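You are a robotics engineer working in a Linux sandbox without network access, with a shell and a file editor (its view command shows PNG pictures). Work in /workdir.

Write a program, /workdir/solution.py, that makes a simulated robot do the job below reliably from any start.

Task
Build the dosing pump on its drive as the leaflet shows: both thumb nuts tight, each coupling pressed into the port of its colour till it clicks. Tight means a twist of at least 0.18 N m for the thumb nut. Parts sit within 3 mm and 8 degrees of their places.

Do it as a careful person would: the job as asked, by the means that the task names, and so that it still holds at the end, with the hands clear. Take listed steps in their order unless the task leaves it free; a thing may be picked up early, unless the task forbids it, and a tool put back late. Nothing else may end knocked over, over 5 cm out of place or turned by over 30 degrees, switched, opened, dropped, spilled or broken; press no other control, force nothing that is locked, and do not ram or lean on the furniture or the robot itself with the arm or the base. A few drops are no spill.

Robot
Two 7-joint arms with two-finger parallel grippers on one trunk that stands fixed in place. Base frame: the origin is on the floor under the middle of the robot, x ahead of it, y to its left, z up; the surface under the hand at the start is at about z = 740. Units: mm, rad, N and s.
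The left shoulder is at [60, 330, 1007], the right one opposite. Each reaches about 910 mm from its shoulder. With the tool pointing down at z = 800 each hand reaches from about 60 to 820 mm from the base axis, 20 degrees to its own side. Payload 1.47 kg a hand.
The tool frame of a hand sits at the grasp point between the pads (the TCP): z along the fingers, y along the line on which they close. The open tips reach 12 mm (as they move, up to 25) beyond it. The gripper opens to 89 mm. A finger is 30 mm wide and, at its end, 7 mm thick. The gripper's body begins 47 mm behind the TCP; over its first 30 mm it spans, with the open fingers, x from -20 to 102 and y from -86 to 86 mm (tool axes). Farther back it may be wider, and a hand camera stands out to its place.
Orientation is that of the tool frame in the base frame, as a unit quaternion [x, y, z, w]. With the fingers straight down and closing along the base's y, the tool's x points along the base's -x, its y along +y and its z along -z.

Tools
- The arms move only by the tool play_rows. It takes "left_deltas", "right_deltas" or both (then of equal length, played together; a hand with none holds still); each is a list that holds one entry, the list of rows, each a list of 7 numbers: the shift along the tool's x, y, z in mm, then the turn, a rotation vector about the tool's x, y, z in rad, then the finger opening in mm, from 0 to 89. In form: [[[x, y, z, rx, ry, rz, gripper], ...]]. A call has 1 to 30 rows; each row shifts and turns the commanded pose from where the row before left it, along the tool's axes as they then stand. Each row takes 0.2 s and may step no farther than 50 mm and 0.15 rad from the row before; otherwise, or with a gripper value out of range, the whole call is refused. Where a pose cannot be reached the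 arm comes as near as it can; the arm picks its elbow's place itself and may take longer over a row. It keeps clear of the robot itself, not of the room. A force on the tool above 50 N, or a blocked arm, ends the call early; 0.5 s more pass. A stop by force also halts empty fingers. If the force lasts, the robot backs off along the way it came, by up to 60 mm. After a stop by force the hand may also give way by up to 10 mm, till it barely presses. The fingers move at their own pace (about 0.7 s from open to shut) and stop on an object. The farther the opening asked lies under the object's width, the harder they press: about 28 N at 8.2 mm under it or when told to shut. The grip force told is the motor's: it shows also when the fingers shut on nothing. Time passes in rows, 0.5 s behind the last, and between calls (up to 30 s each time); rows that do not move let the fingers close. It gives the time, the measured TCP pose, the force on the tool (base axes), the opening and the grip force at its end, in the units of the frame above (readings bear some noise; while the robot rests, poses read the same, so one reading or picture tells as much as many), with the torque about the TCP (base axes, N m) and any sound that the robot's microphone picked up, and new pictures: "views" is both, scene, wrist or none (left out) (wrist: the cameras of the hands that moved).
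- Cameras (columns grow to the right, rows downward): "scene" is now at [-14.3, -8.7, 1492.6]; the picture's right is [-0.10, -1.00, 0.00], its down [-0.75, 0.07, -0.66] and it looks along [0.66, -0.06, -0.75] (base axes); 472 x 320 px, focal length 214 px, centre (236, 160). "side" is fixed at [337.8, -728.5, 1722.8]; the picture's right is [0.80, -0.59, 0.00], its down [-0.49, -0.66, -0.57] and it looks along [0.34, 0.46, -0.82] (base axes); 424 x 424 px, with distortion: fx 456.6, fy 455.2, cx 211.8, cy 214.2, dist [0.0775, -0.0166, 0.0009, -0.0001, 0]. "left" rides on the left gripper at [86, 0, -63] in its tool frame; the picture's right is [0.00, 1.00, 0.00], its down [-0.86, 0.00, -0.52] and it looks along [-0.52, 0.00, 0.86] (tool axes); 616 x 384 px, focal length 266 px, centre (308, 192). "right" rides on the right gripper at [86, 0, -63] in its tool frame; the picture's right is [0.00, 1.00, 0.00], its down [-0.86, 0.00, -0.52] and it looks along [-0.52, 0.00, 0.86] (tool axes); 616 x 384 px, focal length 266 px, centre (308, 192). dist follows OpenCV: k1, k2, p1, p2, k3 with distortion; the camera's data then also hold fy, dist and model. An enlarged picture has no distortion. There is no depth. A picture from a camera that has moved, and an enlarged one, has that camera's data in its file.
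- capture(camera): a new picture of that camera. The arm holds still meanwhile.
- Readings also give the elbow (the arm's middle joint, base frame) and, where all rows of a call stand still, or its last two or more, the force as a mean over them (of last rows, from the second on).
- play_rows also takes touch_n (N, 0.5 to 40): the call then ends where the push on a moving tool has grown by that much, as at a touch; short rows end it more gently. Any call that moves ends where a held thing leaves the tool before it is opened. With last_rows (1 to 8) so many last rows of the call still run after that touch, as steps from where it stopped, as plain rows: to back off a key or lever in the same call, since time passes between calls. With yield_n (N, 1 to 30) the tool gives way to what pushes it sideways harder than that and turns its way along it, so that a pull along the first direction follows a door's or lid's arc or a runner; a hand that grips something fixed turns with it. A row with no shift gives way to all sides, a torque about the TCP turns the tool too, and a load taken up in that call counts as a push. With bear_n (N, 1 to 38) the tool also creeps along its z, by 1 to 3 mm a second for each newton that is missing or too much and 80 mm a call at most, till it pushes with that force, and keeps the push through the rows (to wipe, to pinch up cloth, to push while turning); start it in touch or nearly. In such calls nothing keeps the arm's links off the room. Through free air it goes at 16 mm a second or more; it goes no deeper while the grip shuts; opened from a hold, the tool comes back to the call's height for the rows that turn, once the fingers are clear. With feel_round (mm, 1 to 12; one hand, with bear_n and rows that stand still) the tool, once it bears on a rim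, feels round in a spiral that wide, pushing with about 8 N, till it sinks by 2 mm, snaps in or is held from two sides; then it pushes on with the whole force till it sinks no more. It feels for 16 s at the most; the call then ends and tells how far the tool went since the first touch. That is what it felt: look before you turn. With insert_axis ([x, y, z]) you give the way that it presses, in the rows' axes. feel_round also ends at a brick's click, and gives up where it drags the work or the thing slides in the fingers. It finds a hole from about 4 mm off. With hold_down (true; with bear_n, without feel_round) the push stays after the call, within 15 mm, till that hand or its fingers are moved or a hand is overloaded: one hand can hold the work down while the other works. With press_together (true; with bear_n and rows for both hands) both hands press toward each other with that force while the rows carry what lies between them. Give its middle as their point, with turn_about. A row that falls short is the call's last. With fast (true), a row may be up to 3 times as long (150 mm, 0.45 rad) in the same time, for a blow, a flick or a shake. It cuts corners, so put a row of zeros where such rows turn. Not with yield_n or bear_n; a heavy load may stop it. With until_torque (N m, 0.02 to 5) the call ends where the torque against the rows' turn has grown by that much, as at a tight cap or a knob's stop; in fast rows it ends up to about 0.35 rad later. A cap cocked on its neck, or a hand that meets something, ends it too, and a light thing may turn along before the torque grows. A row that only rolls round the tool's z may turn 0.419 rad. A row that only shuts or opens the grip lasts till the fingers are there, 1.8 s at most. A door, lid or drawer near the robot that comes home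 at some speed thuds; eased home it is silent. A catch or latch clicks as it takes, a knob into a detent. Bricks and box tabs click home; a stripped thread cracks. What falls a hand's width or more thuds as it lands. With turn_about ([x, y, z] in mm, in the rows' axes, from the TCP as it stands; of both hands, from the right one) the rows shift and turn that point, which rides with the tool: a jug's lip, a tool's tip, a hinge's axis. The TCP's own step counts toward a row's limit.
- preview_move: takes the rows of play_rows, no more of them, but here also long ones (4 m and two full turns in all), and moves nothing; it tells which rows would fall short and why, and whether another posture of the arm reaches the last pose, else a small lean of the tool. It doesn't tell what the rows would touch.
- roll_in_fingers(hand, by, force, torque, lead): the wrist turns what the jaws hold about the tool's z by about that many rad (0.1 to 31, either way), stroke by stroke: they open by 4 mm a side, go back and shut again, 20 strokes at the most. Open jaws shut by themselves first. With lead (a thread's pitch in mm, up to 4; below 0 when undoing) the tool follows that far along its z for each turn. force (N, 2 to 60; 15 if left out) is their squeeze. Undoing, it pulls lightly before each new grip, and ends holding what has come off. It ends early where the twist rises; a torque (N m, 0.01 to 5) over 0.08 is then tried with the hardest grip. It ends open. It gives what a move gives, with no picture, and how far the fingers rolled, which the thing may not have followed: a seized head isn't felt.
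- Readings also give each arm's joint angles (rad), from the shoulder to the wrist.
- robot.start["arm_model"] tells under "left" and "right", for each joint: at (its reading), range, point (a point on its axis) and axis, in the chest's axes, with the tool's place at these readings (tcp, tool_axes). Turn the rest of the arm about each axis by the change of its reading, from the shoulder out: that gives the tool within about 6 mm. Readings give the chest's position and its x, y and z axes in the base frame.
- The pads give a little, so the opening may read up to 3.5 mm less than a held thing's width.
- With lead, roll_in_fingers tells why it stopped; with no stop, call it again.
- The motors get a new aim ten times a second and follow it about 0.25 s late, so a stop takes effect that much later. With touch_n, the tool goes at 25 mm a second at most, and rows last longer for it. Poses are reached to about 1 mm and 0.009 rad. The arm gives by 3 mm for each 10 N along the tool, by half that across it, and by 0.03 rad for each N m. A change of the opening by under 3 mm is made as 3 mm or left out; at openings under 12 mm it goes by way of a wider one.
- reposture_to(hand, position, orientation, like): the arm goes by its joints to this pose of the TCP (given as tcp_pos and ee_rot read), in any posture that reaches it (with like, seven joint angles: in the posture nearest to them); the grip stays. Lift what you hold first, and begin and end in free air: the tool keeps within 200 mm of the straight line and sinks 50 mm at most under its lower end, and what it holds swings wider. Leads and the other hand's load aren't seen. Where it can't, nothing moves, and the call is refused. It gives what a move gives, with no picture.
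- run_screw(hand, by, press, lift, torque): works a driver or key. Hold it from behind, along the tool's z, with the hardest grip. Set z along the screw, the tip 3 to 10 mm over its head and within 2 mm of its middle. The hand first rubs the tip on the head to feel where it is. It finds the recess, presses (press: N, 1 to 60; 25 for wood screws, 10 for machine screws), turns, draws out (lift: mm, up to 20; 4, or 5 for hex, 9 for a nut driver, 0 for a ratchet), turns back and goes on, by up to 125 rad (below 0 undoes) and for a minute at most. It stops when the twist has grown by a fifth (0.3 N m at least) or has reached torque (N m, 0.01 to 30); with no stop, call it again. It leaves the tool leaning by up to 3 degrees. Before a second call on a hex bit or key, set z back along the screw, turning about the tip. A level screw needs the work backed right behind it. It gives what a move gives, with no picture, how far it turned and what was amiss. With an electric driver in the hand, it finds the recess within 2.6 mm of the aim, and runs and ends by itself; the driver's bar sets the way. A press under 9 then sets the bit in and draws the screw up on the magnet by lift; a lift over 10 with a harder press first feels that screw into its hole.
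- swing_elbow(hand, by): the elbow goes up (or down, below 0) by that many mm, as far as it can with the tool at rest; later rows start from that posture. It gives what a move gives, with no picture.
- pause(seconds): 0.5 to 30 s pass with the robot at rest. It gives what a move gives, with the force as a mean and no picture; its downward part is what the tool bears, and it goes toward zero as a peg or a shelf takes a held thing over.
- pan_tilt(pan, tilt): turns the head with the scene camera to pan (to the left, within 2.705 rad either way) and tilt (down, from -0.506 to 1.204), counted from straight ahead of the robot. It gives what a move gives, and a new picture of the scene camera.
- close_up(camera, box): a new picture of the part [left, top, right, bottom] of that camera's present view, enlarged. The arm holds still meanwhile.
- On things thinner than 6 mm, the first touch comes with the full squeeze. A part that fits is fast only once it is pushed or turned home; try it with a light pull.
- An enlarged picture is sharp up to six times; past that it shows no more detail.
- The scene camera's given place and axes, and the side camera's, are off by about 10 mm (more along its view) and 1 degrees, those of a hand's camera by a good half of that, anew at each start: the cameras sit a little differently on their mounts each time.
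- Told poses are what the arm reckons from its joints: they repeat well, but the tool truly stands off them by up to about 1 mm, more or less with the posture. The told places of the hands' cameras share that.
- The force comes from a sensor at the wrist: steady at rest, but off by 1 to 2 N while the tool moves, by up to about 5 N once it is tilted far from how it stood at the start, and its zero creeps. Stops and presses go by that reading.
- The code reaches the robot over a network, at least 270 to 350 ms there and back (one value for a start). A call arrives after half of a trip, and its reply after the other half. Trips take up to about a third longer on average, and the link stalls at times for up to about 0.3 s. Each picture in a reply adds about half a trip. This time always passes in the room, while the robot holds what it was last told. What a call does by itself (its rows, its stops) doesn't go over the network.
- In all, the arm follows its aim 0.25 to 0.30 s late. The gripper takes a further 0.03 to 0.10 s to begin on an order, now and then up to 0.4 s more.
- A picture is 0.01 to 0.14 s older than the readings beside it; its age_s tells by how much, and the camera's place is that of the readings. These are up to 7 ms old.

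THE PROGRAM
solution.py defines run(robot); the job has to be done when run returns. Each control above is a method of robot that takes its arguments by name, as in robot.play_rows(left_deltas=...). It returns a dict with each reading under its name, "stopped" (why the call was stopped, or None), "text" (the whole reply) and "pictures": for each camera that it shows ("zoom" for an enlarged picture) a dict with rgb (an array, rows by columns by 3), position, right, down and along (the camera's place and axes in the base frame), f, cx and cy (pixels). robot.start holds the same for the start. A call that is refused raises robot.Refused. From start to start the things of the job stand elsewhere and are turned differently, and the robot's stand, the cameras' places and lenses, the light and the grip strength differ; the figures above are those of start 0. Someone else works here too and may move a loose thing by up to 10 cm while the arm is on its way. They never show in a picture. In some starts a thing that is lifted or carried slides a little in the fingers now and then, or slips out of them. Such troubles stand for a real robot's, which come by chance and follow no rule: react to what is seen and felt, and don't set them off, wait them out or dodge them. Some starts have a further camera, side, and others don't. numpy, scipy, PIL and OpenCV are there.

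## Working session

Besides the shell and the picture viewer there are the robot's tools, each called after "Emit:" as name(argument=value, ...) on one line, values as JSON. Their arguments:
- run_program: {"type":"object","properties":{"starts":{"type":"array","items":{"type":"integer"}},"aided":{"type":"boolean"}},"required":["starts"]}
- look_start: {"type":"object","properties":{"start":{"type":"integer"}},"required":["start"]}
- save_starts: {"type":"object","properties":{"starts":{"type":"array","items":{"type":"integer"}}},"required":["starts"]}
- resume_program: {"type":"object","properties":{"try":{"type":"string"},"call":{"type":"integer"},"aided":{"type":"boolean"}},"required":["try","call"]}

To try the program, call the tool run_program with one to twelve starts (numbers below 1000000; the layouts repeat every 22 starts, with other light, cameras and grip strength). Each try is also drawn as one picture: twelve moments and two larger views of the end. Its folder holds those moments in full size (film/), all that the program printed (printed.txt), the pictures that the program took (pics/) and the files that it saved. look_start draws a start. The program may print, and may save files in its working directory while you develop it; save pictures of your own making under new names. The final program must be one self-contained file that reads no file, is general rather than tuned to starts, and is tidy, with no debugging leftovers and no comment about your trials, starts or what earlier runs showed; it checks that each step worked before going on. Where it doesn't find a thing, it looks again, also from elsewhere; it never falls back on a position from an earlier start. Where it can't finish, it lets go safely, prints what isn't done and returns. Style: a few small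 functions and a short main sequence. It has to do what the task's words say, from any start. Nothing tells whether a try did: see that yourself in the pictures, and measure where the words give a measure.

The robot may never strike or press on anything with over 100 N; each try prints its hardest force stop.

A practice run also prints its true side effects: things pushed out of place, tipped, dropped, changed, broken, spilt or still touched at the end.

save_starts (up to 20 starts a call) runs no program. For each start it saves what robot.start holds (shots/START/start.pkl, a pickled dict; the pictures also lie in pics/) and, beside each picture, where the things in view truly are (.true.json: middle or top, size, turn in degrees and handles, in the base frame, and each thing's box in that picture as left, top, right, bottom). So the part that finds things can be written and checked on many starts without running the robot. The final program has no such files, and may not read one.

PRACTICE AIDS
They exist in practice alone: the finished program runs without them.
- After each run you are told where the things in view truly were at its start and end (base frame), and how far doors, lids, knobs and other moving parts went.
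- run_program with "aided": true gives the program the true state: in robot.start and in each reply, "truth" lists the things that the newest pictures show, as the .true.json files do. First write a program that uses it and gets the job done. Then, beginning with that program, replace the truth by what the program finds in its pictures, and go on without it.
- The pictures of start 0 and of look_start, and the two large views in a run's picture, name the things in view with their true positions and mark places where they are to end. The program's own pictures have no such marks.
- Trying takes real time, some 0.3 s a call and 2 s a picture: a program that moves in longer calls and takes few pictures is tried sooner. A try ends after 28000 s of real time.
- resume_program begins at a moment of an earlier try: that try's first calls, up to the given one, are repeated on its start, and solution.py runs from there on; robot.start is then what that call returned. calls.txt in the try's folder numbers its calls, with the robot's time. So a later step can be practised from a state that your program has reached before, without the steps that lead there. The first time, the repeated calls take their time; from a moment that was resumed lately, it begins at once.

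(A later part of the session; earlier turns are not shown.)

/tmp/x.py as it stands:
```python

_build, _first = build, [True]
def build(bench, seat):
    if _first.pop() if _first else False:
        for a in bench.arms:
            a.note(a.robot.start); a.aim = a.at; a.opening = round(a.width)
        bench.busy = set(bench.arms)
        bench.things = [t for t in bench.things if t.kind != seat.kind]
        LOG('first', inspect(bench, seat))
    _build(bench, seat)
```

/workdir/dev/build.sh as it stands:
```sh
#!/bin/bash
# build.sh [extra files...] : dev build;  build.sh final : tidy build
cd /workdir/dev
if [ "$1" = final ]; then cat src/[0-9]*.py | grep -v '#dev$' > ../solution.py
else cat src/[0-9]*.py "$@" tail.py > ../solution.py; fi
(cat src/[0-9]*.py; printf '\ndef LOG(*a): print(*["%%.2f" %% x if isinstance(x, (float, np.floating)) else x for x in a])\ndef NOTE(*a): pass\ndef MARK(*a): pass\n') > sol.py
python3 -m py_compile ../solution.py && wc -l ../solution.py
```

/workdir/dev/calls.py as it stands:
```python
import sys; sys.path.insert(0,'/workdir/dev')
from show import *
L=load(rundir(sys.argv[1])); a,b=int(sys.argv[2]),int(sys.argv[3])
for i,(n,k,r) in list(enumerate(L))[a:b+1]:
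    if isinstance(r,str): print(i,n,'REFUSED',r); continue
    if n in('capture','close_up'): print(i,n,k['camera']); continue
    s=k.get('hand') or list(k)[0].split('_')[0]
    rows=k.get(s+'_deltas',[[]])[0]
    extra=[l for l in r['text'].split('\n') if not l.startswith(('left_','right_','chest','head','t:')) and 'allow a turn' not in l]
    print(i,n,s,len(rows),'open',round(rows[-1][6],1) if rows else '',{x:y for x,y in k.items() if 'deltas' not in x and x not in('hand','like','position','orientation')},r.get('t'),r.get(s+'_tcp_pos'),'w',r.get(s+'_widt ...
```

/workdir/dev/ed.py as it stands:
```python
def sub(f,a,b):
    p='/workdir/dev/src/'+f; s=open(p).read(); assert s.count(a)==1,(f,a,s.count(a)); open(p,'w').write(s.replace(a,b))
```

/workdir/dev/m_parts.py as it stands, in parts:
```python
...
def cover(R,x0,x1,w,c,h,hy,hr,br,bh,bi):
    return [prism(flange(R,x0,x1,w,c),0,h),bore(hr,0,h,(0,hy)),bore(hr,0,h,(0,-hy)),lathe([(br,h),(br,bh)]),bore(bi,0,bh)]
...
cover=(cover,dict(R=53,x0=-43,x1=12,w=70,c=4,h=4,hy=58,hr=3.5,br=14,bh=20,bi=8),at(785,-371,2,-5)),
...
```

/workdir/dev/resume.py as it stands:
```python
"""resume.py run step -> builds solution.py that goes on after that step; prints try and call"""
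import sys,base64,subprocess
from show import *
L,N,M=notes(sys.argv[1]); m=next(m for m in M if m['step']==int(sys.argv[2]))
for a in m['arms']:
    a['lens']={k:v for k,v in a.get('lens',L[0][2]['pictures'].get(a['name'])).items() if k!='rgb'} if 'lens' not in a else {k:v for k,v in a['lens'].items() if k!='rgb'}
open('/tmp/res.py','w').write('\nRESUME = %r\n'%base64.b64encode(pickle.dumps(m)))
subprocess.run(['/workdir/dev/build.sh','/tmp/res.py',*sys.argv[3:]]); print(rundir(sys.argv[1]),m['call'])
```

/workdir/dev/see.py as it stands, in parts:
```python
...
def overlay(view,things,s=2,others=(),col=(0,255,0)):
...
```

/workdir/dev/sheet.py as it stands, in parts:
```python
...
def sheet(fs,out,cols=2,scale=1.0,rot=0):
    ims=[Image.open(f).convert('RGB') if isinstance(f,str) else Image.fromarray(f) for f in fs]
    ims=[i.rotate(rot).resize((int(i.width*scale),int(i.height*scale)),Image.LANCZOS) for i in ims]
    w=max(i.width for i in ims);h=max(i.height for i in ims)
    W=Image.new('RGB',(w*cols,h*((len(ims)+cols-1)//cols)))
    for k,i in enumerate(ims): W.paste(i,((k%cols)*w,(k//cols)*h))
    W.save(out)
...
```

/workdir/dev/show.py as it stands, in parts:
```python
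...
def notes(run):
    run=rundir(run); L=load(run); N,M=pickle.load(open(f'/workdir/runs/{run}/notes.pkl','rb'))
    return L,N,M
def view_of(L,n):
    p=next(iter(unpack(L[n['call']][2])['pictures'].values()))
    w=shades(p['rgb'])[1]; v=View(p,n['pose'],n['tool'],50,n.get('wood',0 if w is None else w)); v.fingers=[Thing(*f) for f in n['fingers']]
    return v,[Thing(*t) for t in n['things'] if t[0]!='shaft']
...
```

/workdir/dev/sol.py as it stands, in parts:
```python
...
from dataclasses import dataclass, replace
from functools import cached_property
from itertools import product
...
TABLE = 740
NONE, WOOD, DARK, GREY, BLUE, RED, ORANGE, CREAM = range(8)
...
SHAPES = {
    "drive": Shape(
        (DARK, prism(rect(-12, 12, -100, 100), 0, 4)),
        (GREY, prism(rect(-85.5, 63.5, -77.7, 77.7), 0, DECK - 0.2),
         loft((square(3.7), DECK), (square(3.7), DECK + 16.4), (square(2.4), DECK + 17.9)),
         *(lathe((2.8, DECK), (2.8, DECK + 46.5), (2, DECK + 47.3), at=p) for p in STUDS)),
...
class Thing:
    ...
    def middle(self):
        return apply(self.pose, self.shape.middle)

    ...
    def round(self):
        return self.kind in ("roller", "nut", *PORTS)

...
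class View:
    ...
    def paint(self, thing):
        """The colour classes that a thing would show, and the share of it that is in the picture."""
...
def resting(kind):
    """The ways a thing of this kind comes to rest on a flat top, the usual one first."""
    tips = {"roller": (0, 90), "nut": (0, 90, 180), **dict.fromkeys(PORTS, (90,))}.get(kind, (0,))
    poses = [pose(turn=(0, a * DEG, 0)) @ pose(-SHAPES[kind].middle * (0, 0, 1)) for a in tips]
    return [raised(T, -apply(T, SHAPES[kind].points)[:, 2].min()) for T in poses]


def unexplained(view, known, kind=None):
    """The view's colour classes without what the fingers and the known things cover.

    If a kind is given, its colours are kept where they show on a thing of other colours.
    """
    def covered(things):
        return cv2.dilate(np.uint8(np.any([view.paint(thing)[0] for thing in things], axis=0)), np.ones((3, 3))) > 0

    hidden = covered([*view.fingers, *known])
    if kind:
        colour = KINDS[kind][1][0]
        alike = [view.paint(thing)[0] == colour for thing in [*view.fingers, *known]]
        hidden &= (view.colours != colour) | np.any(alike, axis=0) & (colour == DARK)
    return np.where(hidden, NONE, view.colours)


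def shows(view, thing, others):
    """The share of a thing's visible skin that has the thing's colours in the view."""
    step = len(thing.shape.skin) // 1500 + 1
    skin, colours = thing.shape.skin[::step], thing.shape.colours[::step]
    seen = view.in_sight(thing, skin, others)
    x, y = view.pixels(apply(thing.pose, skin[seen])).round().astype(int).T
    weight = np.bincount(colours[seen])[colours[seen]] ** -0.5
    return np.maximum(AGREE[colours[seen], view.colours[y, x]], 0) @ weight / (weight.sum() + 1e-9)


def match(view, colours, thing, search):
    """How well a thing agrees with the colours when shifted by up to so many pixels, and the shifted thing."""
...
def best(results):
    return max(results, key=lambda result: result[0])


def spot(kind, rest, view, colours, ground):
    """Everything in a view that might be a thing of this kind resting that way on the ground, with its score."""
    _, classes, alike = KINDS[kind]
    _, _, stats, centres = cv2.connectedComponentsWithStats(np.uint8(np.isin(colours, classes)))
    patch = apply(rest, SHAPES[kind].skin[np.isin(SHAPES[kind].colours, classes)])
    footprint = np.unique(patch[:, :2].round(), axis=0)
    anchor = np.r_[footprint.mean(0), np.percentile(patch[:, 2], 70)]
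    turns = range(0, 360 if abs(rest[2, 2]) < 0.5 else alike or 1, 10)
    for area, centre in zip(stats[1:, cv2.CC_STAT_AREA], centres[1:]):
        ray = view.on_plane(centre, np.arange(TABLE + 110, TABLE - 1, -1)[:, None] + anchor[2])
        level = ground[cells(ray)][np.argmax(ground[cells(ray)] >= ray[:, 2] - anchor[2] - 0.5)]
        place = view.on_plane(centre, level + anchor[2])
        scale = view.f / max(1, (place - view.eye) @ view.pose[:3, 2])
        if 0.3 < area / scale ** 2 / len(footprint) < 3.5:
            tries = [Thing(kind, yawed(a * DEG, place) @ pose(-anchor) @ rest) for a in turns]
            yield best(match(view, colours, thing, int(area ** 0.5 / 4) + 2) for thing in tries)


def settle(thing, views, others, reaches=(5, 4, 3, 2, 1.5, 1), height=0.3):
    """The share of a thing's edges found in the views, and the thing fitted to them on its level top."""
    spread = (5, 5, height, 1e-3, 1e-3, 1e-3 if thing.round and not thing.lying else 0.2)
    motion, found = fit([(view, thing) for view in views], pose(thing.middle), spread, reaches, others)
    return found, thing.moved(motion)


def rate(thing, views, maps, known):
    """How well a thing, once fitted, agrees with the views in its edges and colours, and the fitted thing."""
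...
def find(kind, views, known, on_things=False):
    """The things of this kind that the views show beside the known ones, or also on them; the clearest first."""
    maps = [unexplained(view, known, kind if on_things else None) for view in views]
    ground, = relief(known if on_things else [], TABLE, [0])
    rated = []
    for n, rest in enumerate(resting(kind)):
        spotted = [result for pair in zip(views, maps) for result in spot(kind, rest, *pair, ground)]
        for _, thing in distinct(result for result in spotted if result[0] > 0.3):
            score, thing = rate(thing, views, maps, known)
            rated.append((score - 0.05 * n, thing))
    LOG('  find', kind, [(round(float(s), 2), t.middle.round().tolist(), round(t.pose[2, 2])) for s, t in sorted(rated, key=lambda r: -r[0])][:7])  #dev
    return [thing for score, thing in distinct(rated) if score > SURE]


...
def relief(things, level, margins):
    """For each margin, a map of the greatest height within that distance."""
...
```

View /tmp/s.png

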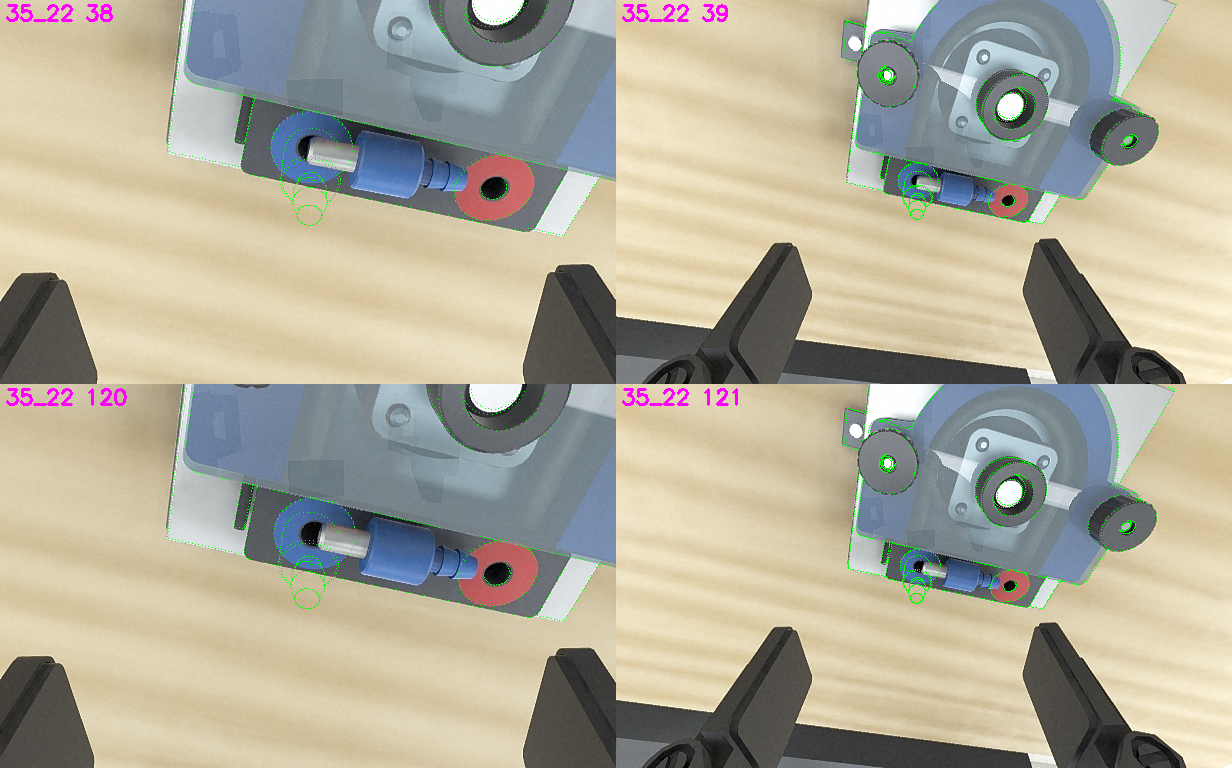

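```bash
cd /workdir; ls -lt /tmp/*.py | head -3; cat /tmp/t.py; cat > /tmp/t2.py <<'E'
import sys; sys.path.insert(0,'/workdir/dev')
from show import *
import sol
L,N,M=notes('35_22')
ims=[]
for c in (38,39,120,121):
    n=[n for n in N if n['call']==c][-1]
    v,things=view_of(L,n); things=[t for t in things if t.kind!='inlet coupling']
    maps=[unexplained(v,things,'inlet coupling')]
    ground,=relief(things,TABLE,[0])
    sp=[r for r in spot('inlet coupling',resting('inlet coupling')[0],v,maps[0],ground) if r[0]>0.2]
    out=[]
    for s,t in sp:
        f,ft=settle(t,[v],things); m=match(v,maps[0],ft,1)[0]
        print(c,round(s,2),t.middle.round(1),'->',round(f,2),round(m,2),ft.middle.round(1), round(shows(v,ft,things),2)); out.append(ft)
    im=overlay(v,out,1,gamma=.75); ims.append(im)
    pal=np.array([[0,0,0],[200,170,120],[60,60,60],[170,170,170],[0,0,255],[255,0,0],[255,140,0],[255,255,200]],np.uint8)
    ims.append(pal[maps[0]])
sheet(ims,'/tmp/s.png',2,1)
E
OMP_NUM_THREADS=1 python3 /tmp/t2.py
```

```text
-rw-r--r-- 1 agent agent   296 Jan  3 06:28 /tmp/q.py
-rw-r--r-- 1 agent agent  4759 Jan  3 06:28 /tmp/e4.py
-rw-r--r-- 1 agent agent 10402 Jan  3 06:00 /tmp/res.py
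import sys,time; sys.path.insert(0,'/workdir/dev')
from show import *
for r,kind,k in (('29_20','roller',4),('29_3','inlet coupling',11),('18_21','inlet coupling',11)):
    L,N,M=notes(r); S=[n for n in N if n['tag']=='survey']; n=S[-1] if r!='18_21' else [n for n in N if n['tag']=='after'][10]
    R=Replay(rundir(r)); b=Bench(R); b.things=view_of(L,n)[1]; t=b.loose(kind)[0]
    t0=time.time()
    for m,a,T,s in sorted(nudges(b.arms,t,b.others(t)),key=lambda x:-x[0])[:3]: print('  ',round(m,1),a.name,T[:3,3],lean_of(T)/DEG,s)
    print(time.time()-t0)
38 0.41 [634.6 -98.6 833.8] -> 0.15 0.37 [633.7 -99.7 833.8] 0.8
38 0.36 [ 631.1 -199.1  833.9] -> 0.2 0.33 [ 633.2 -200.2  833.9] 0.74
38 0.42 [ 604.7 -151.   824.9] -> 0.23 0.41 [ 604.9 -152.4  824.8] 0.6
39 0.34 [ 681.6 -114.4  834. ] -> 0.13 0.32 [ 680.4 -112.5  834. ] 0.38
39 0.3 [ 676.1 -194.2  834. ] -> 0.09 0.27 [ 676.4 -193.4  834. ] 0.5
39 0.38 [634.  -99.  833.8] -> 0.15 0.35 [634.1 -99.  833.9] 0.7
39 0.44 [ 603.4 -152.7  824.9] -> 0.24 0.44 [ 603.8 -152.   824.9] 0.62
120 0.41 [634.  -99.6 834.1] -> 0.19 0.4 [ 633.1 -100.   834.1] 0.87
120 0.37 [ 629.7 -199.6  834.1] -> 0.11 0.35 [ 632.1 -200.6  834.1] 0.67
120 0.34 [ 606.5 -126.7  826.2] -> 0.18 0.3 [ 607.  -128.   826.2] 0.5
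120 0.47 [ 605.8 -154.3  825.2] -> 0.65 0.47 [ 606.  -154.3  825.8] 0.81
121 0.37 [631.9 -98.6 834.1] -> 0.18 0.34 [633.  -99.1 834. ] 0.65
121 0.37 [ 606.5 -128.2  826.2] -> 0.19 0.34 [ 606.6 -129.3  826.2] 0.52
121 0.46 [ 603.8 -164.6  825.2] -> 0.22 0.46 [ 604.3 -166.4  825.3] 0.47
```

View /tmp/s.png

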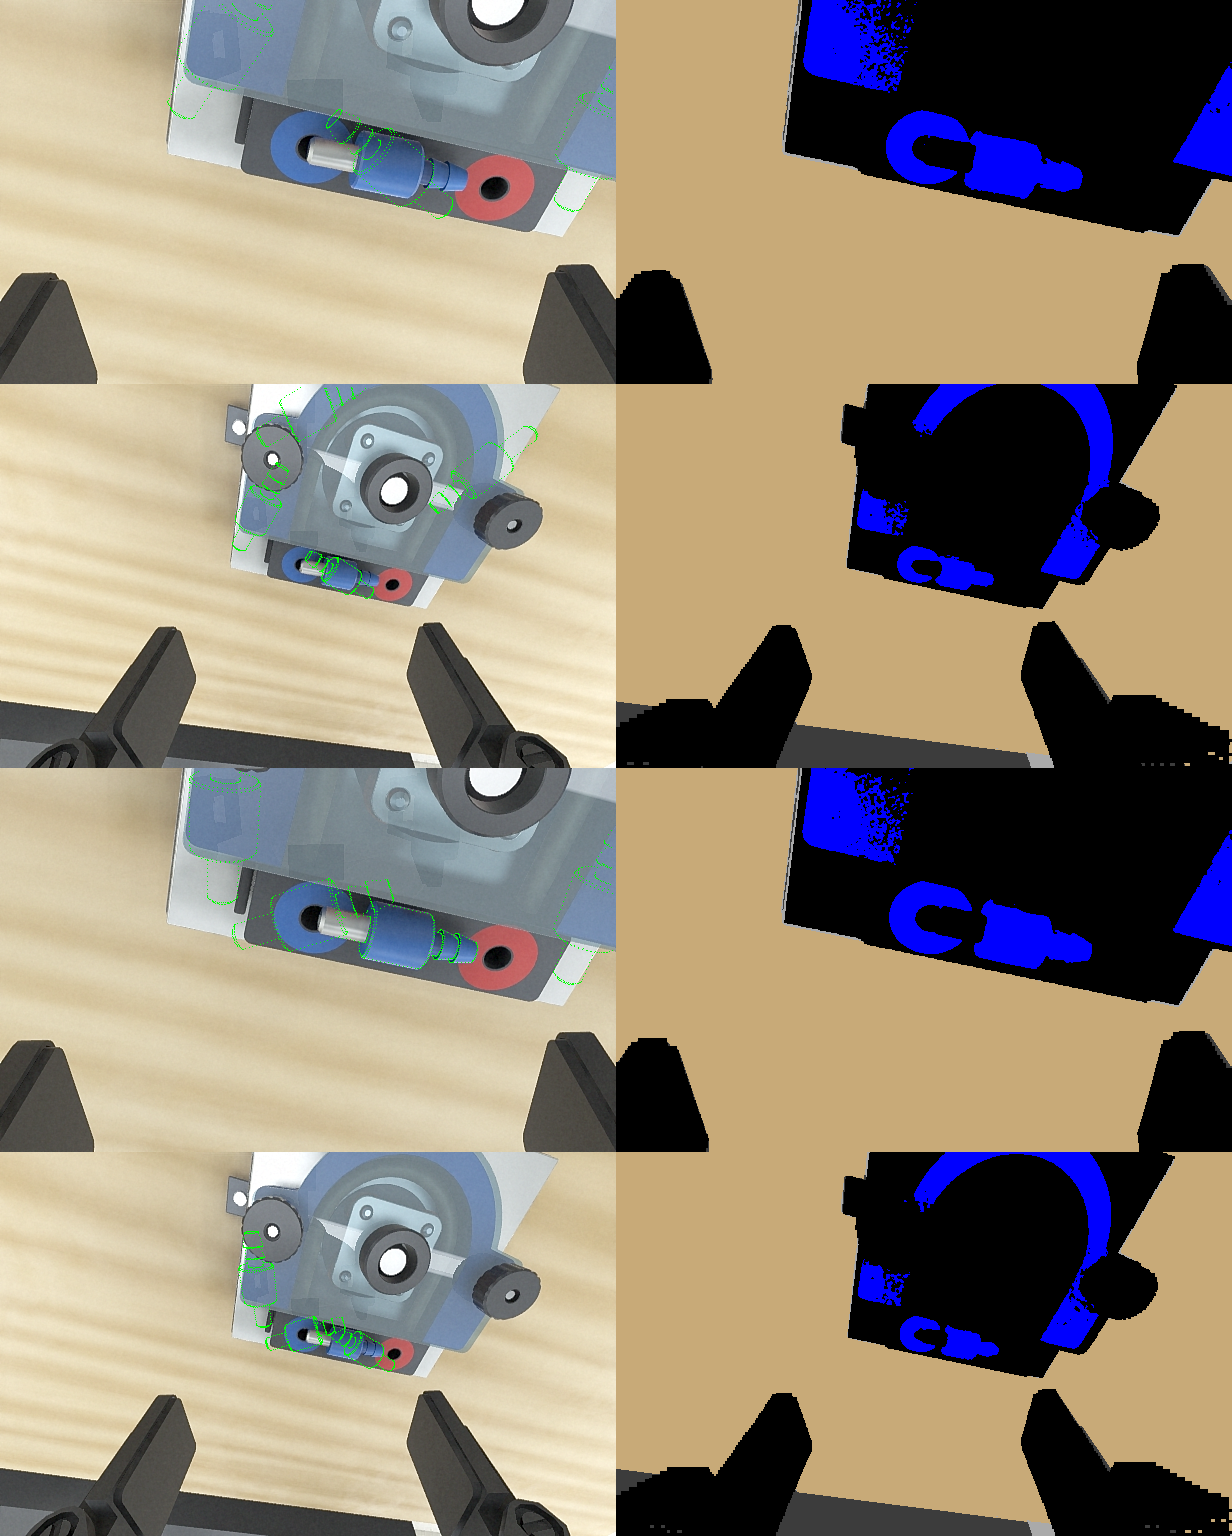

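```bash
cd /workdir/dev; cat > /tmp/e.py <<'E'
from ed import sub
sub('4_find.py','''def spot(kind, rest, view, colours, ground):
    """Everything in a view that might be a thing of this kind resting that way on the ground, with its score."""
''','''def spot(kind, rest, view, colours, ground):
    """For each patch that might be a thing of this kind resting that way on the ground, its scored turns."""
''')
sub('4_find.py','''            yield best(match(view, colours, thing, int(area ** 0.5 / 4) + 2) for thing in tries)
''','''            yield [match(view, colours, thing, int(area ** 0.5 / 4) + 2) for thing in tries]
''')
sub('4_find.py','''        spotted = [result for pair in zip(views, maps) for result in spot(kind, rest, *pair, ground)]
        for _, thing in distinct(result for result in spotted if result[0] > 0.3):
            score, thing = rate(thing, views, maps, known)
''','''        patches = [turns for pair in zip(views, maps) for turns in spot(kind, rest, *pair, ground)]
        spotted = sum(patches, []) if on_things else distinct(map(best, patches))
        for thing in (thing for score, thing in spotted if score > 0.3):
            score, thing = rate(thing, views, maps, known)
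''')
E
PYTHONPATH=. python3 /tmp/e.py; ./build.sh; cd ..; cat > /tmp/t2.py <<'E'
import sys,time; sys.path.insert(0,'/workdir/dev')
from show import *
import sol
L,N,M=notes('35_22')
ims=[]
for c in (38,39,120,121):
    n=[n for n in N if n['call']==c][-1]
    v,things=view_of(L,n); things=[t for t in things if t.kind!='inlet coupling']
    t0=time.time(); out=find('inlet coupling',[v],things,True); print(time.time()-t0)
    ims.append(overlay(v,out,1,gamma=.75))
S=[n for n in N if n['tag']=='survey'][:8]
V=[view_of(L,n)[0] for n in S]; things=[t for t in view_of(L,S[0])[1] if t.kind!='inlet coupling']
t0=time.time(); out=find('inlet coupling',V,things,True); print(time.time()-t0)
sheet(ims,'/tmp/s.png',2,1)
E
OMP_NUM_THREADS=1 python3 /tmp/t2.py
```

```text
1514 ../solution.py
  find inlet coupling [(0.7, [604.0, -150.0, 825.0], 0), (0.64, [604.0, -152.0, 825.0], 0), (0.64, [605.0, -152.0, 825.0], 0), (0.64, [632.0, -100.0, 834.0], 0), (0.64, [605.0, -152.0, 825.0], 0), (0.63, [605.0, -153.0, 825.0], 0), (0.61, [634.0, -99.0, 834.0], 0)]
1.430412769317627
  find inlet coupling [(0.7, [605.0, -153.0, 825.0], 0), (0.67, [604.0, -152.0, 825.0], 0), (0.64, [605.0, -152.0, 825.0], 0), (0.64, [605.0, -153.0, 825.0], 0), (0.63, [604.0, -152.0, 825.0], 0), (0.63, [605.0, -153.0, 825.0], 0), (0.61, [605.0, -153.0, 825.0], 0)]
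1.7700846195220947
  find inlet coupling [(1.12, [606.0, -154.0, 826.0], 0), (1.06, [606.0, -154.0, 826.0], 0), (0.75, [603.0, -155.0, 825.0], 0), (0.66, [605.0, -166.0, 825.0], 0), (0.62, [633.0, -99.0, 834.0], 0), (0.61, [635.0, -99.0, 834.0], 0), (0.61, [632.0, -100.0, 834.0], 0)]
1.9997828006744385
  find inlet coupling [(0.93, [606.0, -155.0, 826.0], 0), (0.76, [603.0, -155.0, 825.0], 0), (0.73, [606.0, -155.0, 825.0], 0), (0.69, [604.0, -166.0, 825.0], 0), (0.64, [606.0, -156.0, 825.0], 0), (0.62, [607.0, -156.0, 825.0], 0), (0.62, [604.0, -156.0, 825.0], 0)]
2.4142792224884033
  find inlet coupling [(0.83, [606.0, -153.0, 826.0], 0), (0.82, [606.0, -154.0, 826.0], 0), (0.8, [606.0, -153.0, 826.0], 0), (0.8, [606.0, -153.0, 826.0], 0), (0.78, [607.0, -154.0, 826.0], 0), (0.74, [608.0, -153.0, 826.0], 0), (0.71, [608.0, -151.0, 825.0], 0)]
61.455859422683716
```

```bash
cd /workdir/dev; cp -r src /tmp/src_bak; cat > /tmp/e.py <<'E'
from ed import sub
import re
s=open('src/4_find.py').read()
a=s.index('def unexplained'); b=s.index('def shows')
s=s[:a]+'''def unexplained(view, known, kind=None):
    """The view's colour classes without what the fingers and the known things cover.

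    If a kind is given, these count as ground, and its colours are kept where they are not theirs as well.
    """
    def near(mask):
        return cv2.dilate(np.uint8(mask), np.ones((3, 3))) > 0

    expected = reduce(lambda below, above: np.where(above, above, below),
                      (view.paint(thing)[0] for thing in [*known, *view.fingers]))
    colours = np.where(near(expected), WOOD if kind else NONE, view.colours)
    for colour in np.unique(SHAPES[kind].colours) if kind else ():
        colours = np.where(view.colours == colour, np.where(near(expected == colour), NONE, colour), colours)
    return colours


'''+s[b:]
open('src/4_find.py','w').write(s)
sub('1_geometry.py','import cached_property','import cached_property, reduce')
sub('4_find.py','''        spotted = sum(patches, []) if on_things else distinct(map(best, patches))
''','''        spotted = distinct(map(best, patches))
''')
E
PYTHONPATH=. python3 /tmp/e.py; ./build.sh; cd ..; cat > /tmp/t2.py <<'E'
import sys,time; sys.path.insert(0,'/workdir/dev')
from show import *
import sol
L,N,M=notes('35_22')
ims=[]
pal=np.array([[0,0,0],[200,170,120],[60,60,60],[170,170,170],[0,0,255],[255,0,0],[255,140,0],[255,255,200]],np.uint8)
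for c in (38,39,120,121):
    n=[n for n in N if n['call']==c][-1]
    v,things=view_of(L,n); things=[t for t in things if t.kind!='inlet coupling']
    t0=time.time(); out=find('inlet coupling',[v],things,True); print(time.time()-t0)
    if c<100: ims.append(overlay(v,out,1,gamma=.75)); ims.append(pal[unexplained(v,things,'inlet coupling')])
S=[n for n in N if n['tag']=='survey'][:8]
V=[view_of(L,n)[0] for n in S]; things=[t for t in view_of(L,S[0])[1] if t.kind!='inlet coupling']
t0=time.time(); out=find('inlet coupling',V,things,True); print(time.time()-t0)
sheet(ims,'/tmp/s.png',2,1)
E
OMP_NUM_THREADS=1 python3 /tmp/t2.py
```

```text
1514 ../solution.py
  find inlet coupling [(1.41, [605.0, -151.0, 825.0], 0), (0.56, [633.0, -200.0, 834.0], 0), (0.5, [634.0, -100.0, 834.0], 0)]
0.32584238052368164
  find inlet coupling [(1.24, [605.0, -151.0, 825.0], 0), (0.52, [629.0, -99.0, 834.0], 0), (0.43, [691.0, -119.0, 834.0], 0)]
0.3629910945892334
  find inlet coupling [(1.39, [606.0, -154.0, 826.0], 0), (0.59, [633.0, -99.0, 834.0], 0), (0.53, [633.0, -201.0, 834.0], 0)]
0.33313441276550293
  find inlet coupling [(1.05, [604.0, -155.0, 825.0], 0), (0.48, [630.0, -99.0, 834.0], 0), (0.46, [690.0, -121.0, 834.0], 0)]
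0.3576934337615967
  find inlet coupling [(0.91, [606.0, -154.0, 826.0], 0), (0.66, [625.0, -111.0, 833.0], 0), (0.48, [624.0, -215.0, 834.0], 0), (0.45, [699.0, -186.0, 834.0], 0), (0.37, [636.0, -95.0, 834.0], 0), (0.36, [624.0, -98.0, 834.0], 0), (0.34, [634.0, -225.0, 834.0], 0)]
2.7634191513061523
```

View /tmp/s.png

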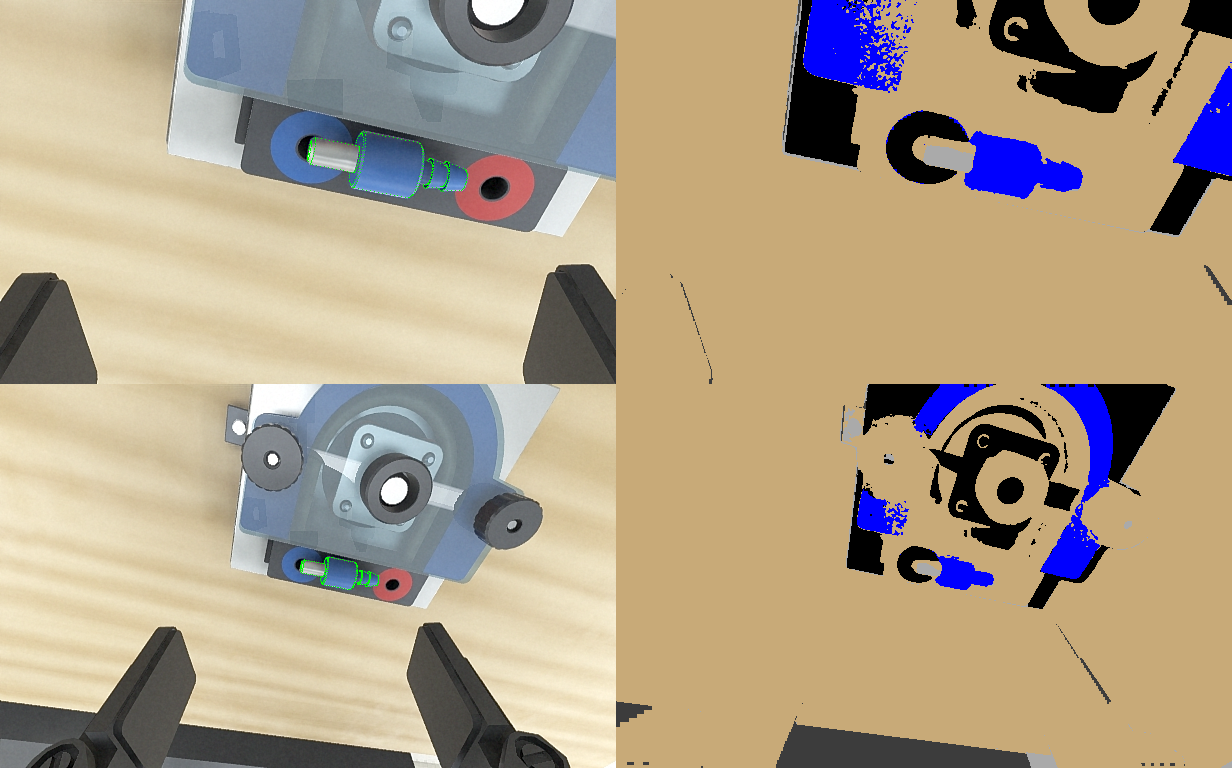

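```bash
cd /workdir/dev; cat > /tmp/e.py <<'E'
from ed import sub
sub('4_find.py','''    """For each patch that might be a thing of this kind resting that way on the ground, its scored turns."""
''','''    """Everything in a view that might be a thing of this kind resting that way on the ground, with its score."""
''')
sub('4_find.py','''            yield [match(view, colours, thing, int(area ** 0.5 / 4) + 2) for thing in tries]
''','''            yield best(match(view, colours, thing, int(area ** 0.5 / 4) + 2) for thing in tries)
''')
sub('4_find.py','''        patches = [turns for pair in zip(views, maps) for turns in spot(kind, rest, *pair, ground)]
        spotted = distinct(map(best, patches))
        for thing in (thing for score, thing in spotted if score > 0.3):
''','''        spotted = [result for pair in zip(views, maps) for result in spot(kind, rest, *pair, ground)]
        for _, thing in distinct(result for result in spotted if result[0] > 0.3):
''')
E
PYTHONPATH=. python3 /tmp/e.py; ./build.sh; cd ..; cat > /tmp/t3.py <<'E'
import sys,time; sys.path.insert(0,'/workdir/dev')
from show import *
import sol
for r in sorted(glob.glob('/workdir/runs/0[23][0-9]_*'))[-22:]:
    r=r.split('/')[-1]
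    try: L,N,M=notes(r)
    except Exception as e: continue
    txt=open(f'/workdir/runs/{r}/dev.txt').read().split('\n'); out=[]
    for n in N:
        if n['tag']=='hover':
            v,things=view_of(L,n); t,o=things[0],things[1:]
            if t.middle[2]>TABLE+16:
                s,_=rate(t,[v],[unexplained(v,o,t.kind)],o)
                old=[l.split()[2] for l in txt if l.startswith('[%d]   seen'%n['call'])]
                out.append(f"{t.kind[:3]} {old} {s:.2f}")
    print(r,*out)
E
OMP_NUM_THREADS=1 python3 /tmp/t3.py
```

```text
1513 ../solution.py
026_start20
027_start13 rot ['0.15'] -0.57
028_start13
028_start16
029_start13
029_start17
029_start18
029_start19
029_start20
029_start3
030_start3
031_start19
032_start20
032_start21
032_start22
032_start23 rol ['1.41'] 1.11 pla ['0.73'] 0.30 pla ['0.74'] 0.29 pla ['0.79'] 0.26 pla ['0.69'] 0.23 pla ['0.70'] 0.28
032_start24
032_start26
035_start22 inl ['1.01'] 1.24
036_start22
```

```bash
cd /workdir/dev; python3 resume.py 32_22 10 /tmp/x.py; python3 calls.py 32_22 262 292 | cut -c1-200
```

```text
1525 ../solution.py
032_start22 240
262 play_rows left 30 open 7.8 {} 974.5 [582.4, -140.2, 858.3] w 16.8 g 21.5 F [-0.3, -0.5, -0.2]  []
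263 close_up left
264 capture left
265 play_rows left 2 open 7.8 {'touch_n': 3} 977.5 [581.6, -141.0, 852.2] w 16.8 g 21.2 F [-0.4, -0.5, -0.3]  []
266 play_rows left 11 open 7.8 {'touch_n': 4} 979.8 [581.4, -141.1, 846.6] w 16.8 g 21.0 F [-0.2, -0.6, 0.6]  ["stopped in row 7 (left hand): the force on the tool changed by as much as was asked; the
267 play_rows left 3 open 7.8 {'bear_n': 14, 'feel_round': 4, 'insert_axis': [0.9647706726781353, 0.0067859154732280436, 0.2630047537429096]} 997.2 [580.7, -137.4, 843.7] w 16.8 g 21.1 F [-4.7, -6.8, 
268 play_rows left 5 open 7.8 {'touch_n': 4} 998.9 [581.6, -136.9, 842.9] w 16.8 g 21.0 F [-0.4, -1.1, 0.7]  ["stopped in row 4 (left hand): the force on the tool changed by as much as was asked; the 
269 play_rows left 3 open 22.8 {} 1000.6 [581.6, -137.0, 843.0] w 22.8 g 0.0 F [-0.5, -0.7, -0.2]  []
270 play_rows left 12 open 22.8 {'touch_n': 4} 1003.8 [581.2, -137.1, 888.2] w 22.8 g 0.0 F [-0.4, -0.6, -0.2]  []
271 play_rows right 3 open 89.0 {} 1005.8 [540.0, -540.0, 930.1] w 88.8 g 0.0 F [-0.3, 0.1, 0.1]  []
272 play_rows left 30 open 22.8 {} 1012.7 [556.5, 261.0, 912.5] w 22.8 g 0.0 F [0.0, -0.1, -0.5]  []
273 play_rows left 16 open 22.8 {} 1016.7 [540.0, 539.9, 929.6] w 22.8 g 0.1 F [0.2, -0.1, -0.8]  []
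274 reposture_to left 0 open  {} 1018.0 [540.0, 539.8, 929.7] w 22.8 g 0.0 F [0.3, 0.0, -0.7]  []
275 play_rows right 24 open 89.0 {} 1023.7 [601.9, -128.8, 900.5] w 88.8 g 0.1 F [0.1, 0.4, 0.3]  []
276 close_up right
277 capture right
278 play_rows right 3 open 0.0 {} 1028.3 [601.9, -129.0, 900.5] w 0.0 g 18.7 F [0.3, 0.1, 0.2]  []
279 play_rows right 4 open 0.0 {} 1030.0 [601.0, -128.9, 898.5] w 0.0 g 18.9 F [0.1, 0.2, 0.0]  []
280 play_rows right 15 open 0.0 {'touch_n': 3} 1032.8 [601.2, -129.2, 887.8] w 0.0 g 22.1 F [0.1, 0.3, 0.9]  ["stopped in row 10 (right hand): the force on the tool changed by as much as was asked; th
281 play_rows right 12 open 0.0 {'bear_n': 12, 'yield_n': 1} 1036.0 [603.5, -127.8, 886.0] w 0.0 g 21.8 F [1.4, 0.5, 11.3]  []
282 play_rows right 12 open 0.0 {'bear_n': 19, 'yield_n': 1} 1039.3 [605.0, -126.8, 885.3] w 0.0 g 22.0 F [-1.0, 0.3, 19.2]  []
283 play_rows right 12 open 0.0 {'bear_n': 26, 'yield_n': 1} 1042.5 [605.0, -126.3, 885.1] w 0.0 g 21.8 F [0.0, 1.0, 24.8]  []
284 play_rows right 12 open 0.0 {'bear_n': 32, 'yield_n': 1} 1045.8 [605.7, -125.6, 884.8] w 0.0 g 22.5 F [-1.8, 1.3, 32.1]  []
285 play_rows right 12 open 0.0 {'bear_n': 38, 'yield_n': 1} 1049.0 [605.9, -123.8, 884.7] w 0.0 g 22.1 F [-2.5, 1.7, 36.8]  []
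286 play_rows right 12 open 0.0 {'bear_n': 38, 'yield_n': 1} 1052.3 [605.8, -120.4, 884.0] w 0.0 g 22.1 F [-1.7, 3.2, 37.0]  []
287 play_rows right 12 open 0.0 {'bear_n': 1, 'yield_n': 1} 1055.5 [597.3, -124.6, 885.9] w 0.0 g 18.2 F [0.1, 0.2, 0.8]  []
288 play_rows right 8 open 0.0 {} 1058.0 [597.1, -125.0, 921.6] w 0.0 g 19.0 F [0.2, 0.1, -0.1]  []
289 play_rows right 3 open 89.0 {} 1060.0 [597.4, -125.2, 921.2] w 88.8 g 0.2 F [-0.2, 0.3, 0.0]  []
290 close_up right
291 capture right
292 capture right
```

Emit:
resume_program(try="032_start22", call=270)

```text
start 22: the program ran to its end; ended at 1278 s after 121 calls; force stops 0; side effects: none; picture: runs/037_start22/film.png
truly, at the start (base frame, mm): pump rotor middle [767.0, -26.0, 753.0], turned 16.0 degrees; pump roller middle [493.0, -6.0, 748.0], turned -146.0 degrees; pump roller middle [762.0, 278.0, 748.0], turned 8.0 degrees; pump roller middle [684.0, 204.0, 748.0], turned -94.0 degrees; rotor plate middle [647.0, 151.0, 750.0], turned -177.0 degrees; pump housing middle [541.0, -414.0, 753.0], turned 110.0 degrees; tube cassette middle [692.0, -618.0, 752.0], turned 88.0 degrees; pump cover middle [785.0, -371.0, 750.0], turned -88.0 degrees; thumb nut middle [556.0, -85.0, 749.0], turned 77.0 degrees; thumb nut middle [550.0, 7.0, 749.0], turned -37.0 degrees; inlet coupling middle [824.0, 126.0, 748.0], turned -76.0 degrees; outlet coupling middle [564.0, 249.0, 748.0], turned -39.0 degrees; coupling holder middle [769.0, 97.0, 751.0], turned -120.0 degrees
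truly, at the end (base frame, mm): pump rotor middle [660.0, -159.0, 808.0], turned 0.0 degrees; pump roller middle [644.0, -143.0, 807.0], turned -30.0 degrees; pump roller middle [643.0, -176.0, 807.0], turned -108.0 degrees; pump roller middle [676.0, -175.0, 807.0], turned -135.0 degrees; rotor plate middle [660.0, -159.0, 826.0], turned 180.0 degrees; pump housing middle [665.0, -159.0, 808.0], turned -91.0 degrees; tube cassette middle [646.0, -159.0, 807.0], turned -90.0 degrees; pump cover middle [666.0, -159.0, 832.0], turned -90.0 degrees; thumb nut middle [660.0, -218.0, 835.0], turned 122.0 degrees; thumb nut middle [660.0, -102.0, 835.0], turned -58.0 degrees; inlet coupling middle [602.0, -129.0, 828.0], turned -117.0 degrees; outlet coupling middle [602.0, -189.0, 828.0], turned -22.0 degrees
outlet coupling, try 1: the outlet coupling is not in the fingers
calls 122 cpu 13
```

```bash
cd /workdir; cut -c1-190 runs/037_start22/dev.txt | grep -v 'seat drive\|seat cass'
```

```text
[10]   lower 28 left 18.10 [0.  0.4 1. ] True
[10]   felt 12.05 True
[11] first 12.05
[11] inlet coupling [ 600.32 -129.05  839.94] right cost 0.80 width 16.80 lean 10.00 direct
[14]   grip 16.80 16.80 [0.  0.2 0.1]
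[16]   load 0.42 [-5.84 -0.02  0.69] [-0.27 -7.96  0.01] [0.1  0.12 0.09 0.1  0.42 0.35 0.33]
[19]   load 0.49 [-0.3   0.06  0.66] [-0.2  -0.18 -0.  ] [0.49 0.47 0.49 0.49 0.47 0.49 0.49]
[19]   change [-0.29  0.16  0.97] [-0.54  0.01  0.22]
[20]   miss [0.03 0.24 0.29] False
[21]   lower 16.19 left 13.06 [-0.6  0.1  0.5] True
[21]   seated 13.29 [ 0.26  0.3   0.13  2.09 -0.36  0.49  0.67]
[22]   pushed 8.20 [-0.4  0.6  8.5]
[24]   load 0.48 [0.02 0.09 0.01] [ 0.11  0.16 -0.  ] [0.48 0.37 0.47 0.46 0.14 0.1  0.03]
[24]   again 8.34
[31]   lower 28 left 13.19 [-0.2 -0.2  0.8] True
[31]   felt 7.06 True
[35]   lower 28 left 13.03 [0.3 0.6 0.8] True
[36]   press 6.66 [ 602.  -128.3  882.3] [-0.9 -0.1 12.2] ['t: 1083.8', "right joints allow a turn about the tool's z of: [3.142, -3.665]"]
[37]   press 6.16 [ 602.2 -128.   881.8] [-0.7  0.3 19.2] ['t: 1087.1', "right joints allow a turn about the tool's z of: [3.142, -3.665]"]
[38]   press 5.16 [ 602.1 -127.8  880.8] [-1.1  0.2 26.5] ['t: 1090.3', "right joints allow a turn about the tool's z of: [3.491, -3.665]"]
[39]   press 0.26 [ 600.9 -128.9  875.9] [-0.1  0.  31.3] ['t: 1093.5', "right joints allow a turn about the tool's z of: [3.491, -3.665]", 'heard: snap']
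[40]   eased [ 600.8 -129.1  876.3] [-0.7 -0.1  2.3]
[41] outlet coupling [565.33 249.52 747.71] left cost 4.29 width 16.80 lean 0.00 direct
[45]   seen 1.47 [563.68 248.95 747.48] [-1.65 -0.57 -0.23]
[47]   grip 7.60 16.80 [-0.4 -0.1 -0.3]
[47] TROUBLE the outlet coupling is not in the fingers
[60]   lower 28 left -0.73 [ 0.   0.1 -0.3] False
[60]   felt -6.66 False
[82]   find holder [(1.43, [769.0, 97.0, 752.0], 1), (1.0, [559.0, 459.0, 750.0], 1), (0.96, [1030.0, 18.0, 751.0], 1)]
[82]   find outlet coupling [(1.27, [583.0, 186.0, 747.0], 0)]
[83] outlet coupling [582.78 185.72 746.93] left cost 4.36 width 16.80 lean 0.00 direct
[85]   seen 1.45 [580.95 185.43 746.83] [-1.83 -0.29 -0.1 ]
[87]   grip 16.80 16.80 [ 0.3 -0.1 -0.5]
[89]   load 0.49 [0.84 0.1  0.52] [ 0.35 -0.02 -0.  ] [0.49 0.48 0.49 0.47 0.48 0.49 0.47]
[93]   load 0.51 [-0.01 -0.22 -0.54] [-0.09 -0.55  0.  ] [0.51 0.49 0.5  0.51 0.5  0.51 0.5 ]
[93]   change [-0.45  0.07 -0.93] [-0.12  0.52  0.03]
[94]   miss [-0.68 -0.11 -0.15] False
[95]   lower 16.60 left 10.41 [-0.3 -0.9  1. ] True
[95]   seated 10.27 [ 1.16  1.2  -0.1   1.1  -1.64  1.38  2.32]
[96]   pushed 5.50 [-0.7 -1.  10.6]
[98]   load 0.48 [0.35 0.1  0.64] [-0.14  0.36 -0.  ] [0.48 0.45 0.48 0.47 0.47 0.47 0.4 ]
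[98]   again 6.21
[110]   lower 28 left 12.29 [-0.2  0.2  0.7] True
[110]   felt 6.22 True
[114]   lower 28 left 12.09 [-0.3  0.4  0.4] True
[115]   press 5.72 [ 603.6 -189.2  881.6] [-1.2 -0.2 13.5] ['t: 1261.6', "right joints allow a turn about the tool's z of: [3.142, -3.665]"]
[116]   press 4.12 [ 602.9 -189.3  880. ] [-0.5  1.2 18. ] ['t: 1264.9', "right joints allow a turn about the tool's z of: [3.142, -3.665]"]
[117]   press 0.42 [ 602.1 -190.6  876.3] [-1.1  0.  26.1] ['t: 1268.1', "right joints allow a turn about the tool's z of: [3.142, -3.665]", 'heard: snap']
[118]   eased [ 602.  -190.7  876.7] [-0.2  0.7  0.8]
```

Emit:
resume_program(try="032_start22", call=289)

```text
start 22: the program ran to its end; ended at 1370 s after 134 calls; force stops 0; side effects: none; picture: runs/038_start22/film.png
truly, at the start (base frame, mm): pump rotor middle [767.0, -26.0, 753.0], turned 16.0 degrees; pump roller middle [493.0, -6.0, 748.0], turned -146.0 degrees; pump roller middle [762.0, 278.0, 748.0], turned 8.0 degrees; pump roller middle [684.0, 204.0, 748.0], turned -94.0 degrees; rotor plate middle [647.0, 151.0, 750.0], turned -177.0 degrees; pump housing middle [541.0, -414.0, 753.0], turned 110.0 degrees; tube cassette middle [692.0, -618.0, 752.0], turned 88.0 degrees; pump cover middle [785.0, -371.0, 750.0], turned -88.0 degrees; thumb nut middle [556.0, -85.0, 749.0], turned 77.0 degrees; thumb nut middle [550.0, 7.0, 749.0], turned -37.0 degrees; inlet coupling middle [824.0, 126.0, 748.0], turned -76.0 degrees; outlet coupling middle [564.0, 249.0, 748.0], turned -39.0 degrees; coupling holder middle [769.0, 97.0, 751.0], turned -120.0 degrees
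truly, at the end (base frame, mm): pump rotor middle [660.0, -159.0, 808.0], turned 0.0 degrees; pump roller middle [644.0, -143.0, 807.0], turned -30.0 degrees; pump roller middle [643.0, -176.0, 807.0], turned -108.0 degrees; pump roller middle [676.0, -175.0, 807.0], turned -135.0 degrees; rotor plate middle [660.0, -159.0, 826.0], turned 180.0 degrees; pump housing middle [665.0, -159.0, 808.0], turned -91.0 degrees; tube cassette middle [646.0, -159.0, 807.0], turned -90.0 degrees; pump cover middle [666.0, -159.0, 832.0], turned -90.0 degrees; thumb nut middle [660.0, -218.0, 835.0], turned 122.0 degrees; thumb nut middle [660.0, -102.0, 835.0], turned -58.0 degrees; inlet coupling middle [603.0, -129.0, 828.0], turned 52.0 degrees; outlet coupling middle [603.0, -189.0, 828.0], turned -165.0 degrees
inlet coupling, try 1: the inlet coupling is not in the fingers
calls 135 cpu 15
```

```bash
cd /workdir; cut -c1-150 runs/038_start22/dev.txt | grep -v 'seat drive\|seat cass' | head -32; dev/build.sh
```

```text
[9]   lower 28 left 18.03 [-0.3  0.4  1. ] True
[9]   felt 12.07 True
[10] first 12.07
[10] inlet coupling [ 601.65 -129.36  839.74] right cost 0.80 width 16.80 lean 10.00 direct
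[13]   grip 7.20 16.80 [-0.1  0.2  0. ]
[13] TROUBLE the inlet coupling is not in the fingers
[24]   lower 28 left -1.13 [-0.1  0.5  0.5] False
[24]   felt -7.22 False
[29]   find inlet coupling [(0.5, [633.0, -209.0, 834.0], 0), (0.43, [710.0, -162.0, 834.0], 0), (0.34, [633.0, -105.0, 834.0], 0)]
[49]   find holder [(1.4, [769.0, 98.0, 752.0], 1), (0.96, [561.0, 459.0, 750.0], 1), (0.86, [1033.0, 19.0, 751.0], 1)]
[49]   find inlet coupling [(1.06, [321.0, 7.0, 748.0], 0)]
[49]   find outlet coupling [(1.32, [565.0, 249.0, 748.0], 0)]
[50] inlet coupling [321.02   7.11 748.48] left cost 6.44 width 16.80 lean 10.00 direct
[53]   seen -0.64 [320.33   7.14 748.48] [-0.7   0.03 -0.  ]
[53]   find inlet coupling [(1.49, [314.0, -61.0, 748.0], 0)]
[53] inlet coupling [314.19 -60.93 748.14] left cost 6.49 width 16.80 lean 10.00 direct
[55]   seen 1.47 [314.46 -61.14 748.1 ] [ 0.26 -0.21 -0.04]
[57]   grip 16.80 16.80 [-0.1 -0.2 -0.3]
[59]   load 0.52 [ 0.08  0.41 -0.4 ] [0.16 0.7  0.  ] [0.5  0.51 0.52 0.48 0.51 0.52 0.41]
[62]   load 0.54 [ 0.01 -0.11  0.73] [-0.05 -0.33  0.  ] [0.5  0.54 0.51 0.48 0.53 0.51 0.48]
[62]   change [ 0.52 -0.16 -0.64] [0.01 0.34 0.08]
[63]   miss [-0.55 -0.14 -0.61] False
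[64]   lower 17.12 left 12.60 [-0.9 -0.9  1. ] True
[64]   seated 12.06 [ 1.03  0.91  0.01  1.49 -1.67  1.27 -0.75]
[65]   pushed 9.97 [-1.  -0.7 10.9]
[66]   feel 6.75 [-0.7 -0.2  1.4] ['t: 1192.9', "left joints allow a turn about the tool's z of: [2.269, -3.665]", 'the left tool went since the first
[67]   pushed 6.57 [-0.5 -1.2 10.6]
[69]   load 0.47 [ 0.22 -0.13 -0.29] [ 0.44  0.2  -0.  ] [0.47 0.25 0.43 0.36 0.46 0.4  0.37]
[69]   again 6.49
[81]   lower 28 left 12.61 [-0.3  0.1  0.6] True
[81]   felt 6.71 True
[85]   lower 28 left 12.85 [0.  0.5 0.8] True
1513 ../solution.py
```

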